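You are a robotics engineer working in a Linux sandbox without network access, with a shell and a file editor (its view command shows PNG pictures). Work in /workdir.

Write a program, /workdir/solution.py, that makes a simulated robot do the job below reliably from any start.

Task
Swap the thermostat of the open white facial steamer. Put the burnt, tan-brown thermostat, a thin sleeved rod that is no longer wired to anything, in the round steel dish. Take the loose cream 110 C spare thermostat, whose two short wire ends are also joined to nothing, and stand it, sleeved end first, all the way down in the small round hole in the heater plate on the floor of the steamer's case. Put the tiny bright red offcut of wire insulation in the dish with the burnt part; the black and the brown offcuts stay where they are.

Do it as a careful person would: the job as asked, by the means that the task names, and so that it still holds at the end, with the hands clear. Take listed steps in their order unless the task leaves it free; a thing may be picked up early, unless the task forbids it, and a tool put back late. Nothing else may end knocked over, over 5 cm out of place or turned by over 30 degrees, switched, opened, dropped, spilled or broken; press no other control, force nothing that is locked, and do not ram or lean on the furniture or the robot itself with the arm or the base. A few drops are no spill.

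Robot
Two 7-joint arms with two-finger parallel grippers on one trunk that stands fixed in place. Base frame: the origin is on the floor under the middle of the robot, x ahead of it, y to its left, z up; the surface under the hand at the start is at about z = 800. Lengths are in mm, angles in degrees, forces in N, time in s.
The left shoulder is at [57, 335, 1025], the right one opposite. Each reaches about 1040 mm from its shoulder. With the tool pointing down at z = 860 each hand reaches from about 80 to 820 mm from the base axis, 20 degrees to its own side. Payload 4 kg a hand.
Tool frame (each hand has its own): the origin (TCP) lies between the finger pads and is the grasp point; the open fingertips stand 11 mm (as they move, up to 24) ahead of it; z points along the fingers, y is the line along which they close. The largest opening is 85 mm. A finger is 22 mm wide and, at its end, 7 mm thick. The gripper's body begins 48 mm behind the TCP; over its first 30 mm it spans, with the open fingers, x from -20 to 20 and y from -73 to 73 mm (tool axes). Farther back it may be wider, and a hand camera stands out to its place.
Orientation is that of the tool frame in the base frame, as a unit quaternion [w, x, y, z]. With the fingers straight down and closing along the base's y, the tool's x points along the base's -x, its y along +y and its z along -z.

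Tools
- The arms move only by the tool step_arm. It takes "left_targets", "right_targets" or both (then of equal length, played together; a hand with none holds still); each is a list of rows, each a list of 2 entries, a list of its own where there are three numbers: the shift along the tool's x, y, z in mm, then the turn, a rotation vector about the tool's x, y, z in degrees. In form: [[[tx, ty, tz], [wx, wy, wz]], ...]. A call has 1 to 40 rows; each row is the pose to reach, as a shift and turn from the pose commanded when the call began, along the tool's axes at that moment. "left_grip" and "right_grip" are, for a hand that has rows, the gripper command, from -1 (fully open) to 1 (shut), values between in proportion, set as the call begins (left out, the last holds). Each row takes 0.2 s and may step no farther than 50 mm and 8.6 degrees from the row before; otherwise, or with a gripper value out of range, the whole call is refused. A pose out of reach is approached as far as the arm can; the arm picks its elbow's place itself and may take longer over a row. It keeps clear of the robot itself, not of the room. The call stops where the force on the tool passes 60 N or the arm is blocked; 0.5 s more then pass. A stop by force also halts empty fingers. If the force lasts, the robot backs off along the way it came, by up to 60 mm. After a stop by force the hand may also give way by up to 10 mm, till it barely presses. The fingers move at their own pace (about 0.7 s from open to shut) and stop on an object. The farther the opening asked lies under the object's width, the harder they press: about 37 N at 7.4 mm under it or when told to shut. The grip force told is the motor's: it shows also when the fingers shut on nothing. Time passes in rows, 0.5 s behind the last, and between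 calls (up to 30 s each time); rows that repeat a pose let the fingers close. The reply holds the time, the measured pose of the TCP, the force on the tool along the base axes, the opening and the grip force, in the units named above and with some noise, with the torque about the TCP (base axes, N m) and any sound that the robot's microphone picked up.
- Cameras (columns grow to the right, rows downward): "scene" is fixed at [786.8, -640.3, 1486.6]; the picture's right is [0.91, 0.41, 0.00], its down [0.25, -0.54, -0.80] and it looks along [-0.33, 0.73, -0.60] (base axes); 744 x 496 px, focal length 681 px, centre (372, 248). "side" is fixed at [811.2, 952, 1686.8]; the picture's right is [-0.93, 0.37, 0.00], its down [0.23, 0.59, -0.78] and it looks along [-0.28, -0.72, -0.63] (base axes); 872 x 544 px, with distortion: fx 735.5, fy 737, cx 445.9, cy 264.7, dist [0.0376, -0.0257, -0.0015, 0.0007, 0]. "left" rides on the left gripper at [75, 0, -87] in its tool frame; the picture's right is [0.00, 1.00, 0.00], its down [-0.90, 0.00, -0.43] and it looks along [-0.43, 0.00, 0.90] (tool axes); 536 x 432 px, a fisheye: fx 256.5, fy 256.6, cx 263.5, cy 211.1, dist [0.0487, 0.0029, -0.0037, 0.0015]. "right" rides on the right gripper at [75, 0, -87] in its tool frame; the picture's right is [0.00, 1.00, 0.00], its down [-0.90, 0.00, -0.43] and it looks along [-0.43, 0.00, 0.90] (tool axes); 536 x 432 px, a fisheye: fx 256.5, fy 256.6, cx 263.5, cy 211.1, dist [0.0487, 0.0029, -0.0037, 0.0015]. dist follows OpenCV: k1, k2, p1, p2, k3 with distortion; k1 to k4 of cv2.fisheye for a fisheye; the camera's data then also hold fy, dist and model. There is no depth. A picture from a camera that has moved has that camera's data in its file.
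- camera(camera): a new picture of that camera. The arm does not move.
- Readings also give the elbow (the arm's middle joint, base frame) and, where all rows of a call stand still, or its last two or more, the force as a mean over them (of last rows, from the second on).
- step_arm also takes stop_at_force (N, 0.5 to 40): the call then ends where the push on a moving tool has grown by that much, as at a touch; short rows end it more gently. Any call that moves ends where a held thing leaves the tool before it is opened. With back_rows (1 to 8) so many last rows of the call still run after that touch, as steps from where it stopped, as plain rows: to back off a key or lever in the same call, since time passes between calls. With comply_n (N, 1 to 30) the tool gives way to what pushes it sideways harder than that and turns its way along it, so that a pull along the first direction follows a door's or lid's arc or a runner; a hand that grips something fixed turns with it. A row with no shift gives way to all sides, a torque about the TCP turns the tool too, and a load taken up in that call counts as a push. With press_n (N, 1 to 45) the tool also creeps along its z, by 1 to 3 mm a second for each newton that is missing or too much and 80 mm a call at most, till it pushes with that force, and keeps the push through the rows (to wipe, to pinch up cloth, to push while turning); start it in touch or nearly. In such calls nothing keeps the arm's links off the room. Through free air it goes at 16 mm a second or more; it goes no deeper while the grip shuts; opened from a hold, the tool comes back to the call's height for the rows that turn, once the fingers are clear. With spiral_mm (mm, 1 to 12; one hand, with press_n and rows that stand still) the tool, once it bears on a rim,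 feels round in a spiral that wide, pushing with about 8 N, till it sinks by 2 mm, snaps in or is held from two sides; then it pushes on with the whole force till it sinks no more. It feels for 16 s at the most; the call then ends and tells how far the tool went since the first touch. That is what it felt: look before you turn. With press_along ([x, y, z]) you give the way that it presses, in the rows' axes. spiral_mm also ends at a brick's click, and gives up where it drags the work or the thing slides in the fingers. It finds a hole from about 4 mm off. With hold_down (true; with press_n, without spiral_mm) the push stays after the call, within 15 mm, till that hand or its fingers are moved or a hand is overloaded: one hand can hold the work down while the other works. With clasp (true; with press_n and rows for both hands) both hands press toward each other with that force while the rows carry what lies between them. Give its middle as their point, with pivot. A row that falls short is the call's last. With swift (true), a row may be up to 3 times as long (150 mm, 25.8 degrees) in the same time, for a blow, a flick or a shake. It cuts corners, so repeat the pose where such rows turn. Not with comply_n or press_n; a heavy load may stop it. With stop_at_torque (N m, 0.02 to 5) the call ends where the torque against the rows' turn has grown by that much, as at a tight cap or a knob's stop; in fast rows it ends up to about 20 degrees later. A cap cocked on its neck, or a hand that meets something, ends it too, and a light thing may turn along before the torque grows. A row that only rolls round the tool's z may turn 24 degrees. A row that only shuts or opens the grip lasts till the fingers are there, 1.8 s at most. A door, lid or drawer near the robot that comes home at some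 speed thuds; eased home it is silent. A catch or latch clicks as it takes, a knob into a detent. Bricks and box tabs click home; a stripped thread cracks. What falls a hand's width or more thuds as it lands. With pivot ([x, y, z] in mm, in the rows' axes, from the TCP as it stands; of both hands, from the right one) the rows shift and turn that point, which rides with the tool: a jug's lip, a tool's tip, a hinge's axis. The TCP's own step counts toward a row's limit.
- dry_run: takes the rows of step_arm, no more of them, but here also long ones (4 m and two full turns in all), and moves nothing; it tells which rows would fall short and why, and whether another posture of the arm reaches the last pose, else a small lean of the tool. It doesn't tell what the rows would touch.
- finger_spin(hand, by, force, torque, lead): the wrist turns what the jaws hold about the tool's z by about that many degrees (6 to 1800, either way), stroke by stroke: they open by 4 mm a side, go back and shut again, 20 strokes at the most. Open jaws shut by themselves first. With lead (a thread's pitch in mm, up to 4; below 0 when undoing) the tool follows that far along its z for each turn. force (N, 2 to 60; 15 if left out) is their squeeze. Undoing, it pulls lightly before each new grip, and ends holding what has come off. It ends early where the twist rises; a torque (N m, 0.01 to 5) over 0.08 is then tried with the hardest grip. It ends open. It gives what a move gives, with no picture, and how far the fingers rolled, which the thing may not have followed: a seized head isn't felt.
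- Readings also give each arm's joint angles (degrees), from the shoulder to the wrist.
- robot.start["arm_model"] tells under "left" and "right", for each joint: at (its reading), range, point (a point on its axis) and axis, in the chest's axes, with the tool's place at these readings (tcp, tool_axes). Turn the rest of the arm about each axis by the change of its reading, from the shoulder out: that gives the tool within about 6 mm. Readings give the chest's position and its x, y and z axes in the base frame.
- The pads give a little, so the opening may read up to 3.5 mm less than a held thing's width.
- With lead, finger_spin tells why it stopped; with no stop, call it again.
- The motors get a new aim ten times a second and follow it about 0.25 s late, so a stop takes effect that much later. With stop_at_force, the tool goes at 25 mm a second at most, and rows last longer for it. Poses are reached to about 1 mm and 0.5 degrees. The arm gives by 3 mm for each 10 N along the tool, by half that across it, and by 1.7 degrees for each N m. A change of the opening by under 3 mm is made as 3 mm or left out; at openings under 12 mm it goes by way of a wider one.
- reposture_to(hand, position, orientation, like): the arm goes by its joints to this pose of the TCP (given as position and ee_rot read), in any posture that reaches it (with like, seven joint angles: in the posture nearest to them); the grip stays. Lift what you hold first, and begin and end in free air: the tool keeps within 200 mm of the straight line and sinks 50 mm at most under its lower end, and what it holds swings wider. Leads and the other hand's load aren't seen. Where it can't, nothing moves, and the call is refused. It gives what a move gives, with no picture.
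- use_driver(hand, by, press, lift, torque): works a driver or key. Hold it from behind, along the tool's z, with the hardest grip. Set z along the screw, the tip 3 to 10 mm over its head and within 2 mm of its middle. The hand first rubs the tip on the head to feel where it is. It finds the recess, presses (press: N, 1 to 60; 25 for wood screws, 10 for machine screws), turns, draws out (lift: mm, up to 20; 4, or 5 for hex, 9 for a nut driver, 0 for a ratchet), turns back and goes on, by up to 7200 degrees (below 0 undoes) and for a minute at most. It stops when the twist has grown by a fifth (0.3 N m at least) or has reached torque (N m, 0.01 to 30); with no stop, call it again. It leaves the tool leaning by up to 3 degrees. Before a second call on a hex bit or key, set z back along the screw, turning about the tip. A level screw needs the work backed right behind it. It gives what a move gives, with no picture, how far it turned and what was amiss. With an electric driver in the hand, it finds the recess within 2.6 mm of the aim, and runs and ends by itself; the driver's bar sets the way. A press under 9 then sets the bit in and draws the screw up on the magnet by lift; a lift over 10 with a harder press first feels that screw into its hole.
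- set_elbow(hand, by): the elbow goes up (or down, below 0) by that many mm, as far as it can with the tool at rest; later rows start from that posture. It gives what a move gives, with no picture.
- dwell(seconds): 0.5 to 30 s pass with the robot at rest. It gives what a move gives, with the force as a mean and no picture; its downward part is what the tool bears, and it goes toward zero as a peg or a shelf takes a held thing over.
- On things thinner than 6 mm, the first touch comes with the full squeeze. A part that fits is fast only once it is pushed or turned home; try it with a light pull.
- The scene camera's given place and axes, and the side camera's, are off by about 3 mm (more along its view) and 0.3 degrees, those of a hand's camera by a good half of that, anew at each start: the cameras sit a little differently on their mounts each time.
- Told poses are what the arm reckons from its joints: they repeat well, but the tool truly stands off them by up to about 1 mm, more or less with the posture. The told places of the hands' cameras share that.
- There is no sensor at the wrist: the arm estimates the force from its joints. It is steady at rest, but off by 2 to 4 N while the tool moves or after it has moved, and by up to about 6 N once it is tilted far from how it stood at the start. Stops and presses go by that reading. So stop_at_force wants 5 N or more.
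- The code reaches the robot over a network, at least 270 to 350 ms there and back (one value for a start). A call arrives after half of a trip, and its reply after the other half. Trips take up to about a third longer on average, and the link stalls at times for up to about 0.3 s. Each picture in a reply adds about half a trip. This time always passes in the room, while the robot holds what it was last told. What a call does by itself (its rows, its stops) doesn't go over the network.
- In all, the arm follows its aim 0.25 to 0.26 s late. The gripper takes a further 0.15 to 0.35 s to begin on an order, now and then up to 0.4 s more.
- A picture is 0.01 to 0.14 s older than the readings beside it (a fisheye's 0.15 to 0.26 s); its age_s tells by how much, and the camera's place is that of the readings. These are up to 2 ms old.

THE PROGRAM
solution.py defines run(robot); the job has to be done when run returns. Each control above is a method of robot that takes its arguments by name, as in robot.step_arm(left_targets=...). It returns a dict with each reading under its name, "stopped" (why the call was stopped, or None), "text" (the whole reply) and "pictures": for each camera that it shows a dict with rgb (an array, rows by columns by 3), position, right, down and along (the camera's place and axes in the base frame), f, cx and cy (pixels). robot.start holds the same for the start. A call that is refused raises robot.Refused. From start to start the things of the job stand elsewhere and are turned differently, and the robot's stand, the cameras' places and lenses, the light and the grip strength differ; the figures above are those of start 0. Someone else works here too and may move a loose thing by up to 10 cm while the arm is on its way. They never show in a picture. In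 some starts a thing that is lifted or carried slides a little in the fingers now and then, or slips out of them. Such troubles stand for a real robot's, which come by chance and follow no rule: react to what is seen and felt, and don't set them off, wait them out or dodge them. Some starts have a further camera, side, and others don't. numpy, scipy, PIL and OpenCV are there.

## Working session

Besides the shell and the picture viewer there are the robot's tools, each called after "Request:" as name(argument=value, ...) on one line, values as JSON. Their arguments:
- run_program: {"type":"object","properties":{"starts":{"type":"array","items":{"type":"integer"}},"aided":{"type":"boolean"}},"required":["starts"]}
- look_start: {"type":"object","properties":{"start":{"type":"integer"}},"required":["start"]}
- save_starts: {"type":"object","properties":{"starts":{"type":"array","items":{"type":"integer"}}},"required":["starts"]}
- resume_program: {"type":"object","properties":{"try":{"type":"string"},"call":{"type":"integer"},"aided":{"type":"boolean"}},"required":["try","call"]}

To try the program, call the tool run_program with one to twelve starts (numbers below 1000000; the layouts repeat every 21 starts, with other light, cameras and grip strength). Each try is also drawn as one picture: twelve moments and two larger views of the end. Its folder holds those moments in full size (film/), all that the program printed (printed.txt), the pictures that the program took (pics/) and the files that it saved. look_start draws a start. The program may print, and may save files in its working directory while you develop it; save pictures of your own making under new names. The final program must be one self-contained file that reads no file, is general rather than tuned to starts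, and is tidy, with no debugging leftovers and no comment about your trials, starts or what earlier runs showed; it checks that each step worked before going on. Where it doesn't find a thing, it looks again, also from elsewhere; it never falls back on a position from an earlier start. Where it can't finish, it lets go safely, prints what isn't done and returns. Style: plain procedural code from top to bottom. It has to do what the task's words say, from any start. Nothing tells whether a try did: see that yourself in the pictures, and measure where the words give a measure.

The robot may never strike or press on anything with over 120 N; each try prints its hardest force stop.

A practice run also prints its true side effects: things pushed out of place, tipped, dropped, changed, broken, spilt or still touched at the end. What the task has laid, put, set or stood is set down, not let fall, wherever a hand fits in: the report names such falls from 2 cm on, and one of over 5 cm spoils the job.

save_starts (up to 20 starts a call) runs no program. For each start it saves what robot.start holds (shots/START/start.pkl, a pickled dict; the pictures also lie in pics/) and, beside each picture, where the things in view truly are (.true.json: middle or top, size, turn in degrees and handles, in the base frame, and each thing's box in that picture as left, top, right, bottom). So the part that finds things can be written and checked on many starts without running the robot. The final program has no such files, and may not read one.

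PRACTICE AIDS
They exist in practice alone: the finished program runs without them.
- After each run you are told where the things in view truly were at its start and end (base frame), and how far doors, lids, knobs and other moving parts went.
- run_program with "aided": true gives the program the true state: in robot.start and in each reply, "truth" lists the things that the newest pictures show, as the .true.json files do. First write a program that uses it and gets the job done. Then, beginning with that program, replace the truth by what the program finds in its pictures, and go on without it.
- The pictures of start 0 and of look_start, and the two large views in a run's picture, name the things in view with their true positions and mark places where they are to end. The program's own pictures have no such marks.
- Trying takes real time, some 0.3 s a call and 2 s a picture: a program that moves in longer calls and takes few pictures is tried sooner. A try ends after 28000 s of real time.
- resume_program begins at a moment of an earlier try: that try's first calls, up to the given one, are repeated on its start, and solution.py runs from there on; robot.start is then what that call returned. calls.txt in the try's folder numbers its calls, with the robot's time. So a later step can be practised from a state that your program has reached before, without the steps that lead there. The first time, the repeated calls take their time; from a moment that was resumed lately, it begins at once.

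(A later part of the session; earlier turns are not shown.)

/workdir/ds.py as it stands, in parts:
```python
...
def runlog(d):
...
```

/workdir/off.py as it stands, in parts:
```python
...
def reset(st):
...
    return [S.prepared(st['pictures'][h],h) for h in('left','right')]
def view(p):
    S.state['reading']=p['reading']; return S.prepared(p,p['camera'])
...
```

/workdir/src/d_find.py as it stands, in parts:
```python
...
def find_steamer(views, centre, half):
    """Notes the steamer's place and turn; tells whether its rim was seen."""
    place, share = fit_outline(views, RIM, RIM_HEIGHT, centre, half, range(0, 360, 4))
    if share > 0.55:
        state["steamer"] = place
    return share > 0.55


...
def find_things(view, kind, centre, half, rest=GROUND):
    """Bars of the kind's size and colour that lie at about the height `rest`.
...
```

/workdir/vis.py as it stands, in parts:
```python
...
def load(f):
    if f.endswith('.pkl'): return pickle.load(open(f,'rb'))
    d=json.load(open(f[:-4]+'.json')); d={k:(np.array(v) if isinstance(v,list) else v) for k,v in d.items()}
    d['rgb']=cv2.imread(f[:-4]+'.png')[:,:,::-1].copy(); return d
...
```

```bash
cd /workdir && for s in 17 14 11 18; do echo == $s; grep -n -E "nip_offcut|lower<pinch|pinch . offcut|pinch .* red|spot red|lift<pinch|set_jaws<pinch" runs/014_start$s/trace.txt | tail -60 | cut -c1-170; done
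```

```text
== 17
14:[9] t=17.2 move<lower<pinch L[777.2, 218.2, 839.1] o=24.3 Fz=0.9 
15:[10] t=19.8 move<lower<pinch L[777.3, 217.7, 829.8] o=24.3 Fz=0.9 ['TOUCH']
17:[11] t=21.6 set_jaws<pinch<take L[777.5, 217.5, 830.3] o=6.7 Fz=0.5 
18:[12] t=23.0 move<lift<pinch L[777.4, 217.7, 882.4] o=6.7 Fz=0.5 
40:[25] t=49.2 move<lower<pinch L[479.5, -165.2, 838.2] o=24.0 Fz=0.5 
41:[26] t=52.3 move<lower<pinch L[479.3, -165.9, 824.0] o=24.0 Fz=1.6 ['TOUCH']
43:[27] t=53.9 set_jaws<pinch<take L[479.3, -166.2, 824.3] o=6.7 Fz=1.1 
44:[28] t=55.3 move<lift<pinch L[479.5, -165.5, 883.0] o=6.7 Fz=-0.6 
89:    > spot red offcut = ([500.2, -48.8, 803.5],[-1.0, -0.0, 0.0])
93:    > spot red offcut = ([498.6, -50.5, 803.5],[1.0, 0.0, 0.0])
94:[59] t=119.8 move<lower<pinch R[499.3, -50.7, 838.1] o=12.8 Fz=1.6 
95:[60] t=122.9 move<lower<pinch R[498.7, -50.6, 824.1] o=12.8 Fz=1.3 ['TOUCH']
97:[61] t=124.4 nip_offcut<pinch<take R[498.9, -50.4, 824.0] o=13.1 Fz=9.4 
98:[62] t=126.4 nip_offcut<pinch<take R[499.5, -50.4, 824.7] o=2.6 Fz=7.0 
99:[63] t=128.3 set_jaws<nip_offcut<pinch R[499.7, -50.4, 825.2] o=12.8 Fz=-0.3 
100:[64] t=129.8 nip_offcut<pinch<take R[500.0, -49.9, 824.2] o=13.1 Fz=9.7 
101:[65] t=131.6 nip_offcut<pinch<take R[500.5, -50.2, 824.1] o=2.9 Fz=7.7 
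102:[66] t=133.4 set_jaws<nip_offcut<pinch R[500.8, -50.2, 824.3] o=12.5 Fz=0.8 
103:[67] t=135.2 move<shift<nip_offcut R[499.5, -50.7, 827.6] o=12.5 Fz=-0.3 
104:[68] t=136.6 set_jaws<pinch<take R[499.5, -50.7, 827.5] o=23.7 Fz=-0.2 
105:[69] t=138.0 move<lift<pinch R[499.5, -50.3, 883.7] o=23.7 Fz=-0.6 
106:    > pinch right red offcut = False
111:    > spot red offcut = ([502.6, -27.9, 803.5],[-1.0, 0.1, 0.0])
115:    > spot red offcut = ([500.8, -30.1, 803.5],[-1.0, 0.1, 0.0])
116:[76] t=154.2 move<lower<pinch R[500.8, -30.3, 838.1] o=12.5 Fz=1.2 
117:[77] t=157.1 move<lower<pinch R[501.0, -30.2, 824.1] o=12.5 Fz=1.7 ['TOUCH']
119:[78] t=158.5 nip_offcut<pinch<take R[501.0, -30.0, 824.0] o=12.8 Fz=7.9 
120:[79] t=160.6 nip_offcut<pinch<take R[501.5, -30.5, 824.7] o=2.6 Fz=8.1 
121:[80] t=162.5 set_jaws<nip_offcut<pinch R[501.4, -30.3, 825.1] o=12.8 Fz=1.1 
122:[81] t=163.9 nip_offcut<pinch<take R[501.6, -30.1, 824.1] o=12.8 Fz=8.2 
123:[82] t=166.2 nip_offcut<pinch<take R[502.0, -29.3, 823.8] o=1.6 Fz=7.4 
124:[83] t=168.3 set_jaws<nip_offcut<pinch R[501.8, -29.4, 824.1] o=12.8 Fz=1.3 
125:[84] t=170.1 move<shift<nip_offcut R[501.6, -30.9, 827.9] o=12.8 Fz=-0.4 
126:[85] t=171.5 set_jaws<pinch<take R[501.7, -30.9, 827.9] o=24.0 Fz=-0.4 
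127:[86] t=172.8 move<lift<pinch R[501.1, -30.7, 882.9] o=24.0 Fz=-0.3 
128:    > pinch right red offcut = False
133:    > spot red offcut = ([507.5, 5.4, 803.5],[-1.0, 0.3, 0.0])
136:    > spot red offcut = ([506.0, 4.0, 803.5],[-0.9, 0.3, 0.0])
137:[92] t=187.7 move<lower<pinch R[506.8, 4.6, 838.3] o=12.8 Fz=1.8 
138:[93] t=190.7 move<lower<pinch R[506.6, 4.5, 824.2] o=13.1 Fz=1.5 ['TOUCH']
140:[94] t=192.1 nip_offcut<pinch<take R[506.7, 4.8, 824.1] o=13.1 Fz=9.0 
141:[95] t=194.1 nip_offcut<pinch<take R[506.8, 3.5, 824.4] o=2.9 Fz=8.5 
142:[96] t=196.7 set_jaws<nip_offcut<pinch R[507.2, 4.4, 827.1] o=12.8 Fz=1.3 
143:[97] t=198.1 nip_offcut<pinch<take R[507.4, 4.7, 826.8] o=13.1 Fz=7.2 
144:[98] t=199.9 nip_offcut<pinch<take R[507.3, 5.1, 826.8] o=2.6 Fz=8.7 
145:[99] t=201.6 set_jaws<nip_offcut<pinch R[507.3, 5.1, 826.6] o=13.1 Fz=0.8 
146:[100] t=203.4 move<shift<nip_offcut R[507.1, 4.1, 829.7] o=13.1 Fz=0.1 
147:[101] t=204.8 set_jaws<pinch<take R[507.2, 4.2, 829.7] o=24.3 Fz=0.0 
148:[102] t=206.2 move<lift<pinch R[507.2, 3.7, 883.6] o=24.3 Fz=0.2 
149:    > pinch right red offcut = False
153:    > spot red offcut = ([508.0, 1.2, 803.5],[-1.0, 0.3, 0.0])
156:    > spot red offcut = ([506.3, -0.3, 803.5],[-1.0, 0.3, 0.0])
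157:[107] t=219.8 move<lower<pinch R[507.0, 0.5, 838.3] o=13.1 Fz=1.2 
158:[108] t=222.9 move<lower<pinch R[505.7, -0.3, 824.2] o=13.1 Fz=1.6 ['TOUCH']
160:[109] t=224.3 nip_offcut<pinch<take R[505.7, -0.2, 824.1] o=13.4 Fz=8.8 
161:[110] t=226.8 nip_offcut<pinch<take R[507.3, -0.4, 824.1] o=3.2 Fz=7.5 
162:[111] t=228.6 move<shift<nip_offcut R[506.6, 0.1, 827.7] o=3.2 Fz=-1.2 
163:[112] t=230.1 move<lift<pinch R[506.5, -0.1, 882.9] o=3.2 Fz=-0.1 
164:    > pinch right red offcut = True
175:    > spot red offcut = ([354.0, 244.5, 816.0],[-1.0, 0.3, 0.0])
== 14
14:[9] t=17.4 move<lower<pinch L[774.3, 219.5, 839.8] o=24.4 Fz=0.7 
15:[10] t=20.1 move<lower<pinch L[774.6, 219.4, 829.5] o=24.4 Fz=1.4 ['TOUCH']
17:[11] t=21.7 set_jaws<pinch<take L[774.6, 219.3, 829.8] o=6.3 Fz=0.7 
18:[12] t=23.1 move<lift<pinch L[774.5, 219.5, 882.2] o=6.3 Fz=0.2 
40:[25] t=49.1 move<lower<pinch L[480.2, -164.2, 838.8] o=24.1 Fz=1.5 
41:[26] t=52.2 move<lower<pinch L[479.7, -164.1, 824.2] o=24.1 Fz=1.4 ['TOUCH']
43:[27] t=53.8 set_jaws<pinch<take L[479.8, -164.3, 824.4] o=6.9 Fz=-0.6 
44:[28] t=55.2 move<lift<pinch L[480.3, -164.4, 882.4] o=6.3 Fz=-1.6 
89:    > spot red offcut = ([500.7, -47.4, 803.5],[-1.0, -0.0, 0.0])
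93:    > spot red offcut = ([497.6, -52.1, 803.5],[-1.0, 0.0, 0.0])
94:[59] t=120.3 move<lower<pinch R[497.3, -52.3, 837.6] o=12.9 Fz=2.7 
95:[60] t=123.2 move<lower<pinch R[497.8, -52.7, 824.6] o=12.9 Fz=3.8 ['TOUCH']
97:[61] t=124.6 nip_offcut<pinch<take R[497.9, -52.2, 824.5] o=12.9 Fz=8.1 
98:[62] t=126.2 nip_offcut<pinch<take R[498.5, -50.6, 825.3] o=2.0 Fz=8.8 
99:[63] t=127.9 set_jaws<nip_offcut<pinch R[498.9, -50.7, 824.8] o=13.2 Fz=2.1 
100:[64] t=129.3 nip_offcut<pinch<take R[499.4, -50.8, 824.3] o=13.2 Fz=7.7 
101:[65] t=131.1 nip_offcut<pinch<take R[499.6, -50.2, 824.3] o=2.3 Fz=7.5 
102:[66] t=132.9 set_jaws<nip_offcut<pinch R[499.4, -50.4, 824.5] o=13.2 Fz=2.3 
103:[67] t=134.7 move<shift<nip_offcut R[498.7, -50.9, 829.2] o=13.2 Fz=1.4 
104:[68] t=136.1 set_jaws<pinch<take R[498.6, -51.0, 828.9] o=24.1 Fz=1.4 
105:[69] t=137.6 move<lift<pinch R[498.4, -50.5, 884.2] o=24.1 Fz=1.3 
106:    > pinch right red offcut = False
111:    > spot red offcut = ([497.3, -19.9, 803.5],[-1.0, -0.2, 0.0])
115:    > spot red offcut = ([494.7, -25.1, 803.5],[-1.0, -0.2, 0.0])
116:[76] t=154.3 move<lower<pinch R[493.0, -25.5, 839.0] o=13.2 Fz=0.0 
117:[77] t=157.2 move<lower<pinch R[493.3, -25.6, 825.0] o=13.2 Fz=1.9 ['TOUCH']
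119:[78] t=158.7 nip_offcut<pinch<take R[493.5, -25.4, 825.0] o=13.2 Fz=8.0 
120:[79] t=160.8 nip_offcut<pinch<take R[494.1, -24.9, 824.9] o=3.3 Fz=7.7 
121:[80] t=162.6 move<shift<nip_offcut R[493.2, -25.2, 829.1] o=3.3 Fz=0.2 
122:[81] t=164.0 move<lift<pinch R[494.3, -25.0, 883.4] o=3.3 Fz=2.2 
123:    > pinch right red offcut = True
134:    > spot red offcut = ([356.1, 181.2, 816.0],[-1.0, -0.2, 0.0])
== 11
14:[9] t=17.6 move<lower<pinch L[774.1, 169.3, 839.4] o=24.4 Fz=-0.2 
15:[10] t=20.2 move<lower<pinch L[774.1, 169.2, 829.6] o=24.4 Fz=1.1 ['TOUCH']
17:[11] t=21.8 set_jaws<pinch<take L[774.4, 169.2, 830.0] o=6.4 Fz=0.8 
18:[12] t=23.2 move<lift<pinch L[774.6, 168.9, 882.1] o=6.4 Fz=-0.3 
49:[31] t=65.3 move<lower<pinch L[479.3, -212.5, 838.4] o=24.0 Fz=1.0 
50:[32] t=68.4 move<lower<pinch L[479.5, -212.6, 824.2] o=24.0 Fz=1.1 ['TOUCH']
52:[33] t=70.0 set_jaws<pinch<take L[479.6, -212.7, 824.5] o=6.4 Fz=0.8 
53:[34] t=71.4 move<lift<pinch L[479.1, -213.0, 882.9] o=6.4 Fz=-0.3 
98:    > spot red offcut = ([503.4, -99.1, 803.5],[-1.0, 0.0, 0.0])
103:    > spot red offcut = ([499.8, -99.9, 803.5],[-1.0, -0.0, 0.0])
104:[66] t=140.4 move<lower<pinch L[499.7, -100.0, 837.3] o=12.8 Fz=0.0 
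105:[67] t=143.4 move<lower<pinch L[500.2, -99.8, 824.4] o=12.8 Fz=1.1 ['TOUCH']
107:[68] t=144.9 nip_offcut<pinch<take L[500.2, -100.0, 824.3] o=13.2 Fz=7.9 
108:[69] t=147.1 nip_offcut<pinch<take L[499.7, -102.5, 824.1] o=2.0 Fz=2.3 ['stopped in row 3 (left hand): the held thing left the tool; the commanded pose is now the ']
109:[70] t=148.7 set_jaws<nip_offcut<pinch L[499.7, -102.4, 824.3] o=12.8 Fz=1.6 
110:[71] t=150.2 nip_offcut<pinch<take L[499.8, -102.5, 824.2] o=13.2 Fz=7.3 
111:[72] t=152.0 nip_offcut<pinch<take L[500.0, -101.5, 824.1] o=2.4 Fz=8.7 
112:[73] t=153.8 set_jaws<nip_offcut<pinch L[499.6, -101.3, 824.4] o=13.2 Fz=1.4 
113:[74] t=155.6 move<shift<nip_offcut L[499.8, -102.3, 827.9] o=13.2 Fz=0.5 
114:[75] t=156.8 set_jaws<pinch<take L[499.8, -102.3, 827.8] o=24.4 Fz=0.5 
115:[76] t=158.2 move<lift<pinch L[499.4, -102.7, 883.0] o=24.4 Fz=-0.7 
116:    > pinch left red offcut = False
120:    > spot red offcut = ([491.9, -50.9, 803.5],[-1.0, -0.3, 0.0])
123:    > spot red offcut = ([492.6, -49.7, 803.5],[-1.0, -0.3, 0.0])
124:[81] t=171.8 move<lower<pinch L[492.6, -49.1, 838.2] o=13.2 Fz=-0.6 
125:[82] t=174.7 move<lower<pinch L[492.8, -49.6, 824.4] o=13.2 Fz=0.4 ['TOUCH']
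127:[83] t=176.1 nip_offcut<pinch<take L[493.0, -49.9, 824.4] o=13.2 Fz=7.7 
128:[84] t=178.1 nip_offcut<pinch<take L[493.4, -50.0, 824.1] o=3.2 Fz=9.1 
129:[85] t=179.9 move<shift<nip_offcut L[492.8, -49.6, 826.3] o=3.2 Fz=-0.5 
130:[86] t=181.3 move<lift<pinch L[492.3, -49.7, 883.4] o=3.2 Fz=-0.8 
131:    > pinch left red offcut = True
142:    > spot red offcut = ([362.5, 347.0, 816.0],[-0.9, -0.5, 0.0])
== 18
14:[9] t=17.5 move<lower<pinch L[725.6, 219.1, 837.0] o=24.3 Fz=0.9 
15:[10] t=20.1 move<lower<pinch L[726.1, 219.4, 828.7] o=24.3 Fz=1.3 ['TOUCH']
17:[11] t=21.5 set_jaws<pinch<take L[726.1, 219.6, 829.0] o=6.8 Fz=0.6 
18:[12] t=22.9 move<lift<pinch L[726.2, 219.3, 882.5] o=6.8 Fz=0.2 
41:[26] t=54.2 move<lower<pinch L[429.5, -162.3, 838.1] o=23.9 Fz=1.3 
42:[27] t=57.2 move<lower<pinch L[428.5, -160.8, 823.6] o=23.9 Fz=1.2 ['TOUCH']
44:[28] t=58.8 set_jaws<pinch<take L[428.4, -161.0, 823.9] o=6.8 Fz=1.6 
45:[29] t=60.3 move<lift<pinch L[429.2, -160.8, 883.2] o=6.8 Fz=0.2 
90:    > spot red offcut = ([450.5, -51.0, 803.5],[-1.0, -0.0, 0.0])
94:    > spot red offcut = ([450.8, -48.7, 803.5],[-1.0, -0.0, 0.0])
95:[60] t=124.8 move<lower<pinch R[451.0, -48.9, 837.7] o=12.7 Fz=2.0 
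96:[61] t=127.8 move<lower<pinch R[450.5, -48.9, 824.1] o=12.7 Fz=1.4 ['TOUCH']
98:[62] t=129.2 nip_offcut<pinch<take R[450.7, -48.2, 824.1] o=13.1 Fz=8.3 
99:[63] t=131.3 nip_offcut<pinch<take R[451.1, -47.8, 824.1] o=2.9 Fz=8.5 
100:[64] t=133.4 set_jaws<nip_offcut<pinch R[451.0, -47.5, 826.8] o=12.7 Fz=0.9 
101:[65] t=134.9 nip_offcut<pinch<take R[450.9, -47.7, 824.2] o=13.1 Fz=8.2 
102:[66] t=137.0 nip_offcut<pinch<take R[451.5, -48.1, 824.1] o=3.2 Fz=7.8 
103:[67] t=138.8 move<shift<nip_offcut R[451.4, -47.4, 828.8] o=3.2 Fz=-1.2 
104:[68] t=140.2 move<lift<pinch R[451.4, -47.7, 883.5] o=3.2 Fz=-0.5 
105:    > pinch right red offcut = True
116:    > spot red offcut = ([322.7, -52.7, 816.0],[-1.0, -0.0, 0.0])
```

View /workdir/runs/014_start18/film.png

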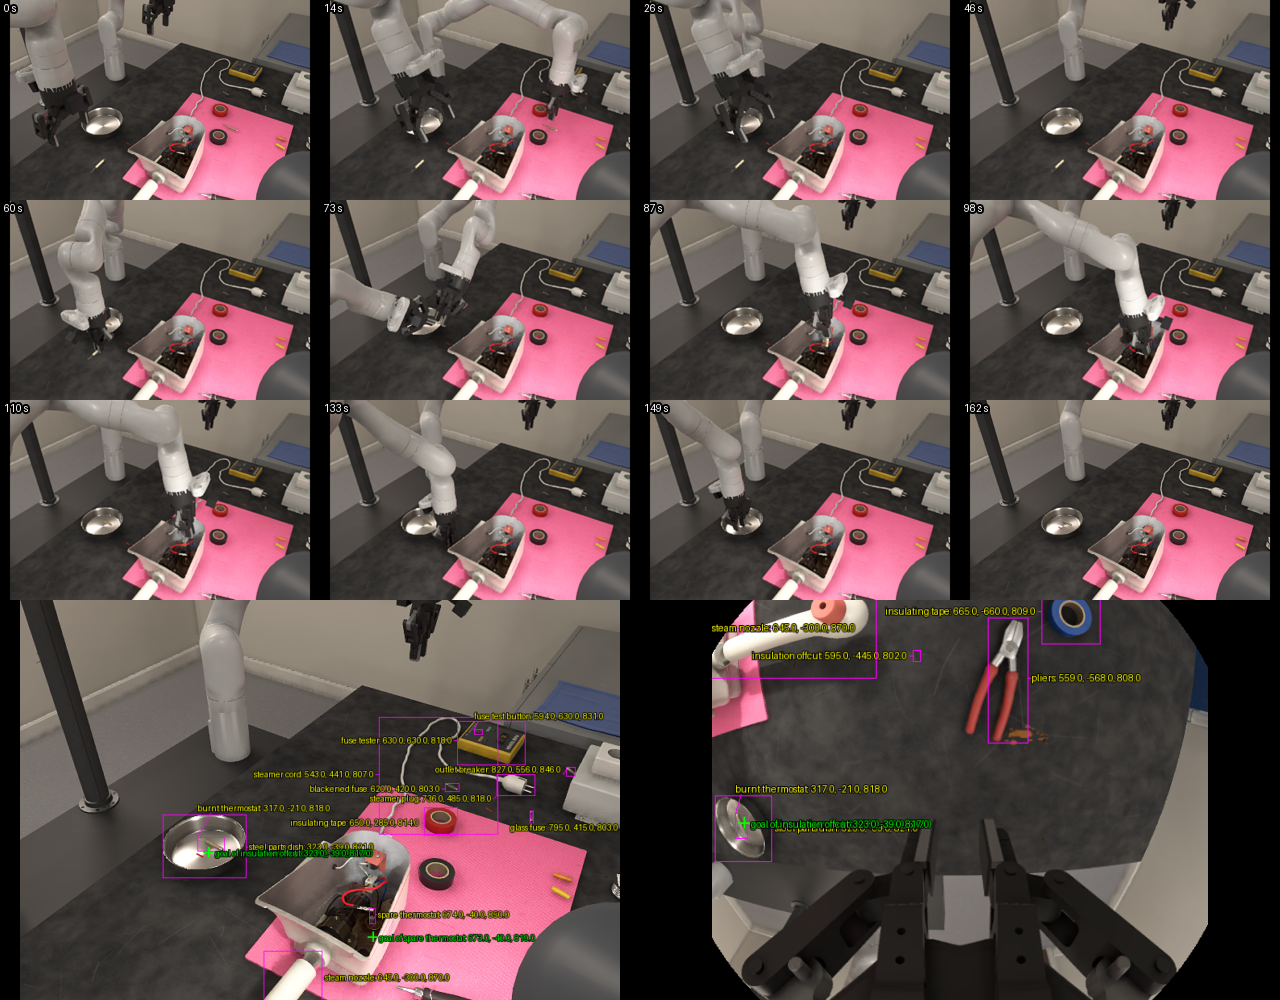

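```bash
cd /workdir; cat exp1.py
```

```text
def run(robot):
    state.clear()
    state.update(robot=robot, reading=robot.start, left={"load": []}, right={"load": []})
    measure_arms(robot.start)
    find_fixtures(); choose_fitter()
    hand='right'; res={}
    home=np.array([*on_steamer([-245,-30]),802.])
    thing=find(OFFCUT)
    for rep in range(6):
      for cfg in ((8,0,24),(8,1.8,24),(16,0,24),(16,1.8,24),(8,1.8,12),(16,1.8,12)):
        press,width,start=cfg
        for k in range(3):
            axes=reach_down(hand,grip_point(OFFCUT,*thing),[azimuth_of(thing[1]),azimuth_of(thing[1])+180])
            travel(hand,*raised(hand,standing(grip_point(OFFCUT,*thing)-8*axes[:,0],axes),axes,50),jaws=start)
            again=spot(look(hand),OFFCUT,thing[0],60)
            if again and np.linalg.norm(again[0]-thing[0])<25: break
            thing=again or find(OFFCUT)
        thing=again
        axes=reach_down(hand,grip_point(OFFCUT,*thing),[azimuth_of(thing[1]),azimuth_of(thing[1])+180])
        lower(hand,grip_point(OFFCUT,*thing),axes)
        still = {hand + "_targets": [[[0, 0, 0], [0, 0, 0]]] * 3, "press_n": press}
        command(**still); z0=pose(hand)[0][2]
        command(**still, **{hand + "_grip": grip_value(width)}); z1=pose(hand)[0][2]; o1=opening(hand); g=state['reading'][hand+'_gripper_force']
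        shift(hand,25*UP); o2=opening(hand)
        a2=frame(0); move(hand,standing(home,a2)+25*UP+[0,-60,0],a2); move(hand,standing(home,a2)+15*UP,a2); o3=opening(hand)
        look(hand); t=TRUTH['insulation offcut']; p,R=pose(hand); q=R.T@(np.array(t['centre'])-p)
        ok=np.linalg.norm(q)<28
        res.setdefault(cfg,[]).append(f"{'OK' if ok else 'xx'} {z1-z0:.1f} {o1}/{o3} g{g:.0f}")
        if ok:
            lower(hand,home,a2); set_jaws(hand,14); thing=(home,level(0))
        shift(hand,40*UP)
    for k,v in res.items(): print(k,' | '.join(v))
```

```bash
cd /workdir && cat ds.py off.py | head -60; python3 - <<'E'
import json,glob
for f in sorted(glob.glob('shots/0/pics/*.true.json')):
    for t in json.load(open(f)) if isinstance(json.load(open(f)),list) else json.load(open(f)).get('things',[]):
        if 'offcut' in t['name'] or 'thermostat' in t['name']: print(f[-22:],t)
E
sed -n 20,50p runs/014_start11/trace.txt | cut -c1-160
```

```text
from vis import *
import glob,os
def runlog(d):
    L=pickle.load(open(d+'/log.pkl','rb')); fs=sorted(f for f in glob.glob(d+'/pics/*.png') if not os.path.basename(f).startswith('000'))
    out=[]
    assert len(fs)==len(L['log']),(len(fs),len(L['log']))
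    for f,e in zip(fs,L['log']):
        p=dict(e['pic']); p={k:(np.array(v) if isinstance(v,list) else v) for k,v in p.items()}
        p['rgb']=cv2.imread(f)[:,:,::-1].copy(); p.update({k:v for k,v in e.items() if k!='pic'}); p['file']=f
        out.append(p)
    return L['start'],out
from ds import *
import types,time
S=types.ModuleType('S'); exec(''.join(open(f'src/{f}.py').read() for f in('a_head','b_move','c_cam','d_find','e_job')),S.__dict__)
def reset(st):
    S.state.clear(); S.state.update(reading=st,places={},left={'load':[],'asked':85},right={'load':[],'asked':85}); S.measure_arms(st)
    return [S.prepared(st['pictures'][h],h) for h in('left','right')]
def view(p):
    S.state['reading']=p['reading']; return S.prepared(p,p['camera'])
np.set_printoptions(precision=1,suppress=True,linewidth=200)
ics/000_left.true.json {'name': 'burnt thermostat', 'centre': [769.0, 220.0, 809.0], 'size': [7.0, 7.0, 62.0], 'yaw': -90.0, 'tilt': 90, 'foot_top_z': [805.0, 812.0], 'box': [267, 305, 271, 325]}
ics/000_left.true.json {'name': 'spare thermostat', 'centre': [480.0, -181.0, 804.0], 'size': [7.0, 7.0, 62.0], 'yaw': 0.0, 'tilt': 90, 'foot_top_z': [800.0, 807.0], 'box': [53, 190, 77, 194]}
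ics/000_left.true.json {'name': 'wired thermostat', 'centre': [646.0, -82.0, 844.0], 'size': [7.0, 7.0, 40.0], 'yaw': 177.0, 'tilt': 90, 'foot_top_z': [840.0, 847.0]}
ics/000_left.true.json {'name': 'thermostat lead', 'centre': [664.0, -54.0, 861.0], 'corners': [[691.0, -54.0, 882.0], [691.0, -54.0, 882.0], [651.0, -43.0, 845.0], [649.0, -62.0, 844.0]], 'top_z': 883.0}
ics/000_left.true.json {'name': 'thermostat lead', 'centre': [649.0, -30.0, 842.0], 'corners': [[661.0, -16.0, 842.0], [651.0, -10.0, 841.0], [645.0, -62.0, 844.0], [645.0, -62.0, 844.0]], 'top_z': 844.0}
cs/000_right.true.json {'name': 'burnt thermostat', 'centre': [769.0, 220.0, 809.0], 'size': [7.0, 7.0, 62.0], 'yaw': -90.0, 'tilt': 90, 'foot_top_z': [805.0, 812.0]}
cs/000_right.true.json {'name': 'spare thermostat', 'centre': [480.0, -181.0, 804.0], 'size': [7.0, 7.0, 62.0], 'yaw': 0.0, 'tilt': 90, 'foot_top_z': [800.0, 807.0], 'box': [205, 173, 248, 179]}
cs/000_right.true.json {'name': 'wired thermostat', 'centre': [646.0, -82.0, 844.0], 'size': [7.0, 7.0, 40.0], 'yaw': 177.0, 'tilt': 90, 'foot_top_z': [840.0, 847.0]}
cs/000_right.true.json {'name': 'thermostat lead', 'centre': [664.0, -54.0, 861.0], 'corners': [[691.0, -54.0, 882.0], [691.0, -54.0, 882.0], [651.0, -43.0, 845.0], [649.0, -62.0, 844.0]], 'top_z': 883.0}
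cs/000_right.true.json {'name': 'thermostat lead', 'centre': [649.0, -30.0, 842.0], 'corners': [[661.0, -16.0, 842.0], [651.0, -10.0, 841.0], [645.0, -62.0, 844.0], [645.0, -62.0, 844.0]], 'top_z': 844.0}
cs/000_scene.true.json {'name': 'burnt thermostat', 'centre': [769.0, 220.0, 809.0], 'size': [7.0, 7.0, 62.0], 'yaw': -90.0, 'tilt': 90, 'foot_top_z': [805.0, 812.0], 'box': [572, 290, 613, 304]}
cs/000_scene.true.json {'name': 'spare thermostat', 'centre': [480.0, -181.0, 804.0], 'size': [7.0, 7.0, 62.0], 'yaw': 0.0, 'tilt': 90, 'foot_top_z': [800.0, 807.0], 'box': [283, 408, 311, 447]}
cs/000_scene.true.json {'name': 'wired thermostat', 'centre': [646.0, -82.0, 844.0], 'size': [7.0, 7.0, 40.0], 'yaw': 177.0, 'tilt': 90, 'foot_top_z': [840.0, 847.0], 'box': [453, 380, 461, 388]}
cs/000_scene.true.json {'name': 'thermostat lead', 'centre': [664.0, -54.0, 861.0], 'corners': [[691.0, -54.0, 882.0], [691.0, -54.0, 882.0], [651.0, -43.0, 845.0], [649.0, -62.0, 844.0]], 'top_z': 883.0, 'box': [460, 366, 498, 383]}
cs/000_scene.true.json {'name': 'thermostat lead', 'centre': [649.0, -30.0, 842.0], 'corners': [[661.0, -16.0, 842.0], [651.0, -10.0, 841.0], [645.0, -62.0, 844.0], [645.0, -62.0, 844.0]], 'top_z': 844.0, 'box': [457, 356, 482, 381]}
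ics/000_side.true.json {'name': 'burnt thermostat', 'centre': [769.0, 220.0, 809.0], 'size': [7.0, 7.0, 62.0], 'yaw': -90.0, 'tilt': 90, 'foot_top_z': [805.0, 812.0], 'box': [271, 421, 314, 437]}
ics/000_side.true.json {'name': 'spare thermostat', 'centre': [480.0, -181.0, 804.0], 'size': [7.0, 7.0, 62.0], 'yaw': 0.0, 'tilt': 90, 'foot_top_z': [800.0, 807.0], 'box': [388, 228, 400, 247]}
ics/000_side.true.json {'name': 'wired thermostat', 'centre': [646.0, -82.0, 844.0], 'size': [7.0, 7.0, 40.0], 'yaw': 177.0, 'tilt': 90, 'foot_top_z': [840.0, 847.0], 'box': [318, 262, 324, 272]}
ics/000_side.true.json {'name': 'thermostat lead', 'centre': [664.0, -54.0, 861.0], 'corners': [[691.0, -54.0, 882.0], [691.0, -54.0, 882.0], [651.0, -43.0, 845.0], [649.0, -62.0, 844.0]], 'top_z': 883.0}
ics/000_side.true.json {'name': 'thermostat lead', 'centre': [649.0, -30.0, 842.0], 'corners': [[661.0, -16.0, 842.0], [651.0, -10.0, 841.0], [645.0, -62.0, 844.0], [645.0, -62.0, 844.0]], 'top_z': 844.0}
[13] t=26.9 travel<carry_to_dish<put_in_dish L[336.5, 388.2, 882.2] o=6.4 Fz=-0.8 
[14] cam#4 left look<carry_to_dish<put_in_dish
    TRUTH in left burnt thermostat [-7.0, 0.3, 20.8] -90.0 90
    > fit_outline = ([364.9, 364.4, 2.0],0.76)
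[15] t=30.2 move<lower<set_down L[363.1, 384.7, 852.5] o=6.4 Fz=-0.2 
[16] t=33.0 move<lower<set_down L[363.1, 384.5, 839.1] o=6.4 Fz=0.3 ['TOUCH']
    > lower left = True
[17] t=34.6 set_jaws<set_down<carry_to_dish L[363.1, 384.6, 839.1] o=24.0 Fz=-0.7 
[18] t=36.0 move<lift<set_down L[363.4, 385.1, 882.7] o=24.0 Fz=-0.4 
[19] cam#5 left look<carry_to_dish<put_in_dish
    > spot burnt thermostat = ([364.1, 383.8, 818.0],[-1.0, -0.0, 0.0])
    > carry_to_dish left = True
[20] t=39.4 travel<look_at<inspect R[374.2, -250.1, 973.8] o=24.0 Fz=-0.3 
[21] cam#6 right look<look_at<inspect
    > fit_outline = ([172.9, 175.4, 0.0],-0.0)
    > spot spare thermostat = ([484.3, -222.5, 805.5],[-0.0, -1.0, -0.0])
[22] t=42.4 go_home<make_room<travel R[471.6, -499.8, 1059.3] o=24.0 Fz=-0.4 
[23] t=46.5 travel<take<fit_spare L[485.7, -206.4, 882.8] o=24.0 Fz=0.2 
[24] cam#7 left look<take<fit_spare
    > spot spare thermostat = None
[25] t=51.6 go_home<make_room<travel L[470.6, 501.8, 1059.0] o=24.0 Fz=-0.3 
[26] t=54.0 travel<look_at<inspect R[376.1, -249.6, 972.9] o=24.0 Fz=-0.4 
[27] cam#8 right look<look_at<inspect
    > fit_outline = ([183.1, 172.3, -7.7],0.0)
    > spot spare thermostat = ([484.0, -222.4, 805.5],[-0.0, -1.0, -0.0])
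[28] t=57.0 go_home<make_room<travel R[470.5, -500.5, 1060.1] o=24.0 Fz=0.3 
[29] t=61.8 travel<take<fit_spare L[485.4, -205.3, 882.1] o=24.0 Fz=0.6 
[30] cam#9 left look<take<fit_spare
    > spot spare thermostat = ([479.0, -221.7, 805.5],[0.0, -1.0, -0.0])
[31] t=65.3 move<lower<pinch L[479.3, -212.5, 838.4] o=24.0 Fz=1.0 
[32] t=68.4 move<lower<pinch L[479.5, -212.6, 824.2] o=24.0 Fz=1.1 ['TOUCH']
```

```bash
cd /workdir && cat > t6.py <<'E'
from off import *
import sys
st,P=runlog('runs/014_start11')
V=reset(st)
for i,p in enumerate(P):
    for t in p['truth'] or []:
        if 'offcut' in t['name']: print(i,p['who'],t)
S.find_steamer([view(P[0]),view(P[1])],(600,0),450)
ims=[]
for i in (7,9):
    v=view(P[i]); 
    print(S.find_things(v,S.SPARE,(480,-222),60))
    ims.append(P[i]['rgb'])
cv2.imwrite('v/a.png',cv2.resize(np.hstack(ims)[:,:,::-1],None,fx=1.5,fy=1.5,interpolation=cv2.INTER_CUBIC))
E
python3 t6.py | cut -c1-250
```

```text
0 look<survey<find_fixtures {'name': 'insulation offcut', 'centre': [500.0, -100.0, 802.0], 'size': [3.0, 3.0, 16.0], 'yaw': -90.0, 'tilt': 90, 'foot_top_z': [800.0, 803.0]}
1 look<survey<find_fixtures {'name': 'insulation offcut', 'centre': [500.0, -100.0, 802.0], 'size': [3.0, 3.0, 16.0], 'yaw': -90.0, 'tilt': 90, 'foot_top_z': [800.0, 803.0]}
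2 look<look_at<inspect {'name': 'insulation offcut', 'centre': [500.0, -100.0, 802.0], 'size': [3.0, 3.0, 16.0], 'yaw': -90.0, 'tilt': 90, 'foot_top_z': [800.0, 803.0]}
2 look<look_at<inspect {'name': 'insulation offcut', 'centre': [765.0, 340.0, 802.0], 'size': [3.0, 3.0, 16.0], 'yaw': 75.0, 'tilt': 90, 'foot_top_z': [800.0, 803.0]}
3 look<take<put_in_dish {'name': 'insulation offcut', 'centre': [500.0, -100.0, 802.0], 'size': [3.0, 3.0, 16.0], 'yaw': -90.0, 'tilt': 90, 'foot_top_z': [800.0, 803.0]}
3 look<take<put_in_dish {'name': 'insulation offcut', 'centre': [765.0, 340.0, 802.0], 'size': [3.0, 3.0, 16.0], 'yaw': 75.0, 'tilt': 90, 'foot_top_z': [800.0, 803.0]}
4 look<carry_to_dish<put_in_dish {'name': 'insulation offcut', 'centre': [500.0, -100.0, 802.0], 'size': [3.0, 3.0, 16.0], 'yaw': -90.0, 'tilt': 90, 'foot_top_z': [800.0, 803.0]}
5 look<carry_to_dish<put_in_dish {'name': 'insulation offcut', 'centre': [500.0, -100.0, 802.0], 'size': [3.0, 3.0, 16.0], 'yaw': -90.0, 'tilt': 90, 'foot_top_z': [800.0, 803.0]}
6 look<look_at<inspect {'name': 'insulation offcut', 'centre': [500.0, -100.0, 802.0], 'size': [3.0, 3.0, 16.0], 'yaw': -90.0, 'tilt': 90, 'foot_top_z': [800.0, 803.0]}
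7 look<take<fit_spare {'name': 'insulation offcut', 'centre': [500.0, -100.0, 802.0], 'size': [3.0, 3.0, 16.0], 'yaw': -90.0, 'tilt': 90, 'foot_top_z': [800.0, 803.0]}
8 look<look_at<inspect {'name': 'insulation offcut', 'centre': [500.0, -100.0, 802.0], 'size': [3.0, 3.0, 16.0], 'yaw': -90.0, 'tilt': 90, 'foot_top_z': [800.0, 803.0]}
9 look<take<fit_spare {'name': 'insulation offcut', 'centre': [500.0, -100.0, 802.0], 'size': [3.0, 3.0, 16.0], 'yaw': -90.0, 'tilt': 90, 'foot_top_z': [800.0, 803.0]}
10 look<pass_spare<fit_spare {'name': 'insulation offcut', 'centre': [500.0, -100.0, 802.0], 'size': [3.0, 3.0, 16.0], 'yaw': -90.0, 'tilt': 90, 'foot_top_z': [800.0, 803.0]}
11 look<sight_hole<insert_spare {'name': 'insulation offcut', 'centre': [500.0, -100.0, 802.0], 'size': [3.0, 3.0, 16.0], 'yaw': -90.0, 'tilt': 90, 'foot_top_z': [800.0, 803.0]}
12 look<sight_hole<insert_spare {'name': 'insulation offcut', 'centre': [500.0, -100.0, 802.0], 'size': [3.0, 3.0, 16.0], 'yaw': -90.0, 'tilt': 90, 'foot_top_z': [800.0, 803.0]}
13 look<insert_spare<fit_spare {'name': 'insulation offcut', 'centre': [500.0, -100.0, 802.0], 'size': [3.0, 3.0, 16.0], 'yaw': -90.0, 'tilt': 90, 'foot_top_z': [800.0, 803.0]}
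14 look<look_at<inspect {'name': 'insulation offcut', 'centre': [500.0, -100.0, 802.0], 'size': [3.0, 3.0, 16.0], 'yaw': -90.0, 'tilt': 90, 'foot_top_z': [800.0, 803.0]}
15 look<take<put_in_dish {'name': 'insulation offcut', 'centre': [500.0, -100.0, 802.0], 'size': [3.0, 3.0, 16.0], 'yaw': -90.0, 'tilt': 90, 'foot_top_z': [800.0, 803.0]}
16 look<look_at<inspect {'name': 'insulation offcut', 'centre': [493.0, -50.0, 802.0], 'size': [3.0, 3.0, 16.0], 'yaw': -74.0, 'tilt': 90, 'foot_top_z': [800.0, 803.0]}
17 look<take<put_in_dish {'name': 'insulation offcut', 'centre': [493.0, -50.0, 802.0], 'size': [3.0, 3.0, 16.0], 'yaw': -74.0, 'tilt': 90, 'foot_top_z': [800.0, 803.0]}
18 look<carry_to_dish<put_in_dish {'name': 'insulation offcut', 'centre': [386.0, 357.0, 860.0], 'size': [3.0, 3.0, 16.0], 'yaw': -54.0, 'tilt': 90, 'foot_top_z': [859.0, 862.0]}
18 look<carry_to_dish<put_in_dish {'name': 'insulation offcut', 'centre': [645.0, -495.0, 802.0], 'size': [3.0, 3.0, 16.0], 'yaw': 110.0, 'tilt': 90, 'foot_top_z': [800.0, 803.0]}
19 look<carry_to_dish<put_in_dish {'name': 'insulation offcut', 'centre': [363.0, 346.0, 816.0], 'size': [3.0, 3.0, 16.0], 'yaw': -58.0, 'tilt': 90, 'foot_top_z': [814.0, 817.0]}
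19 look<carry_to_dish<put_in_dish {'name': 'insulation offcut', 'centre': [645.0, -495.0, 802.0], 'size': [3.0, 3.0, 16.0], 'yaw': 110.0, 'tilt': 90, 'foot_top_z': [800.0, 803.0]}
20 look<look_at<inspect {'name': 'insulation offcut', 'centre': [363.0, 346.0, 816.0], 'size': [3.0, 3.0, 16.0], 'yaw': -58.0, 'tilt': 90, 'foot_top_z': [814.0, 817.0]}
20 look<look_at<inspect {'name': 'insulation offcut', 'centre': [645.0, -495.0, 802.0], 'size': [3.0, 3.0, 16.0], 'yaw': 110.0, 'tilt': 90, 'foot_top_z': [800.0, 803.0]}
[]
[(np.float64(-0.9731583149356191), array([ 479. , -221.8,  805.5]), array([-0.,  1.,  0.]))]
```

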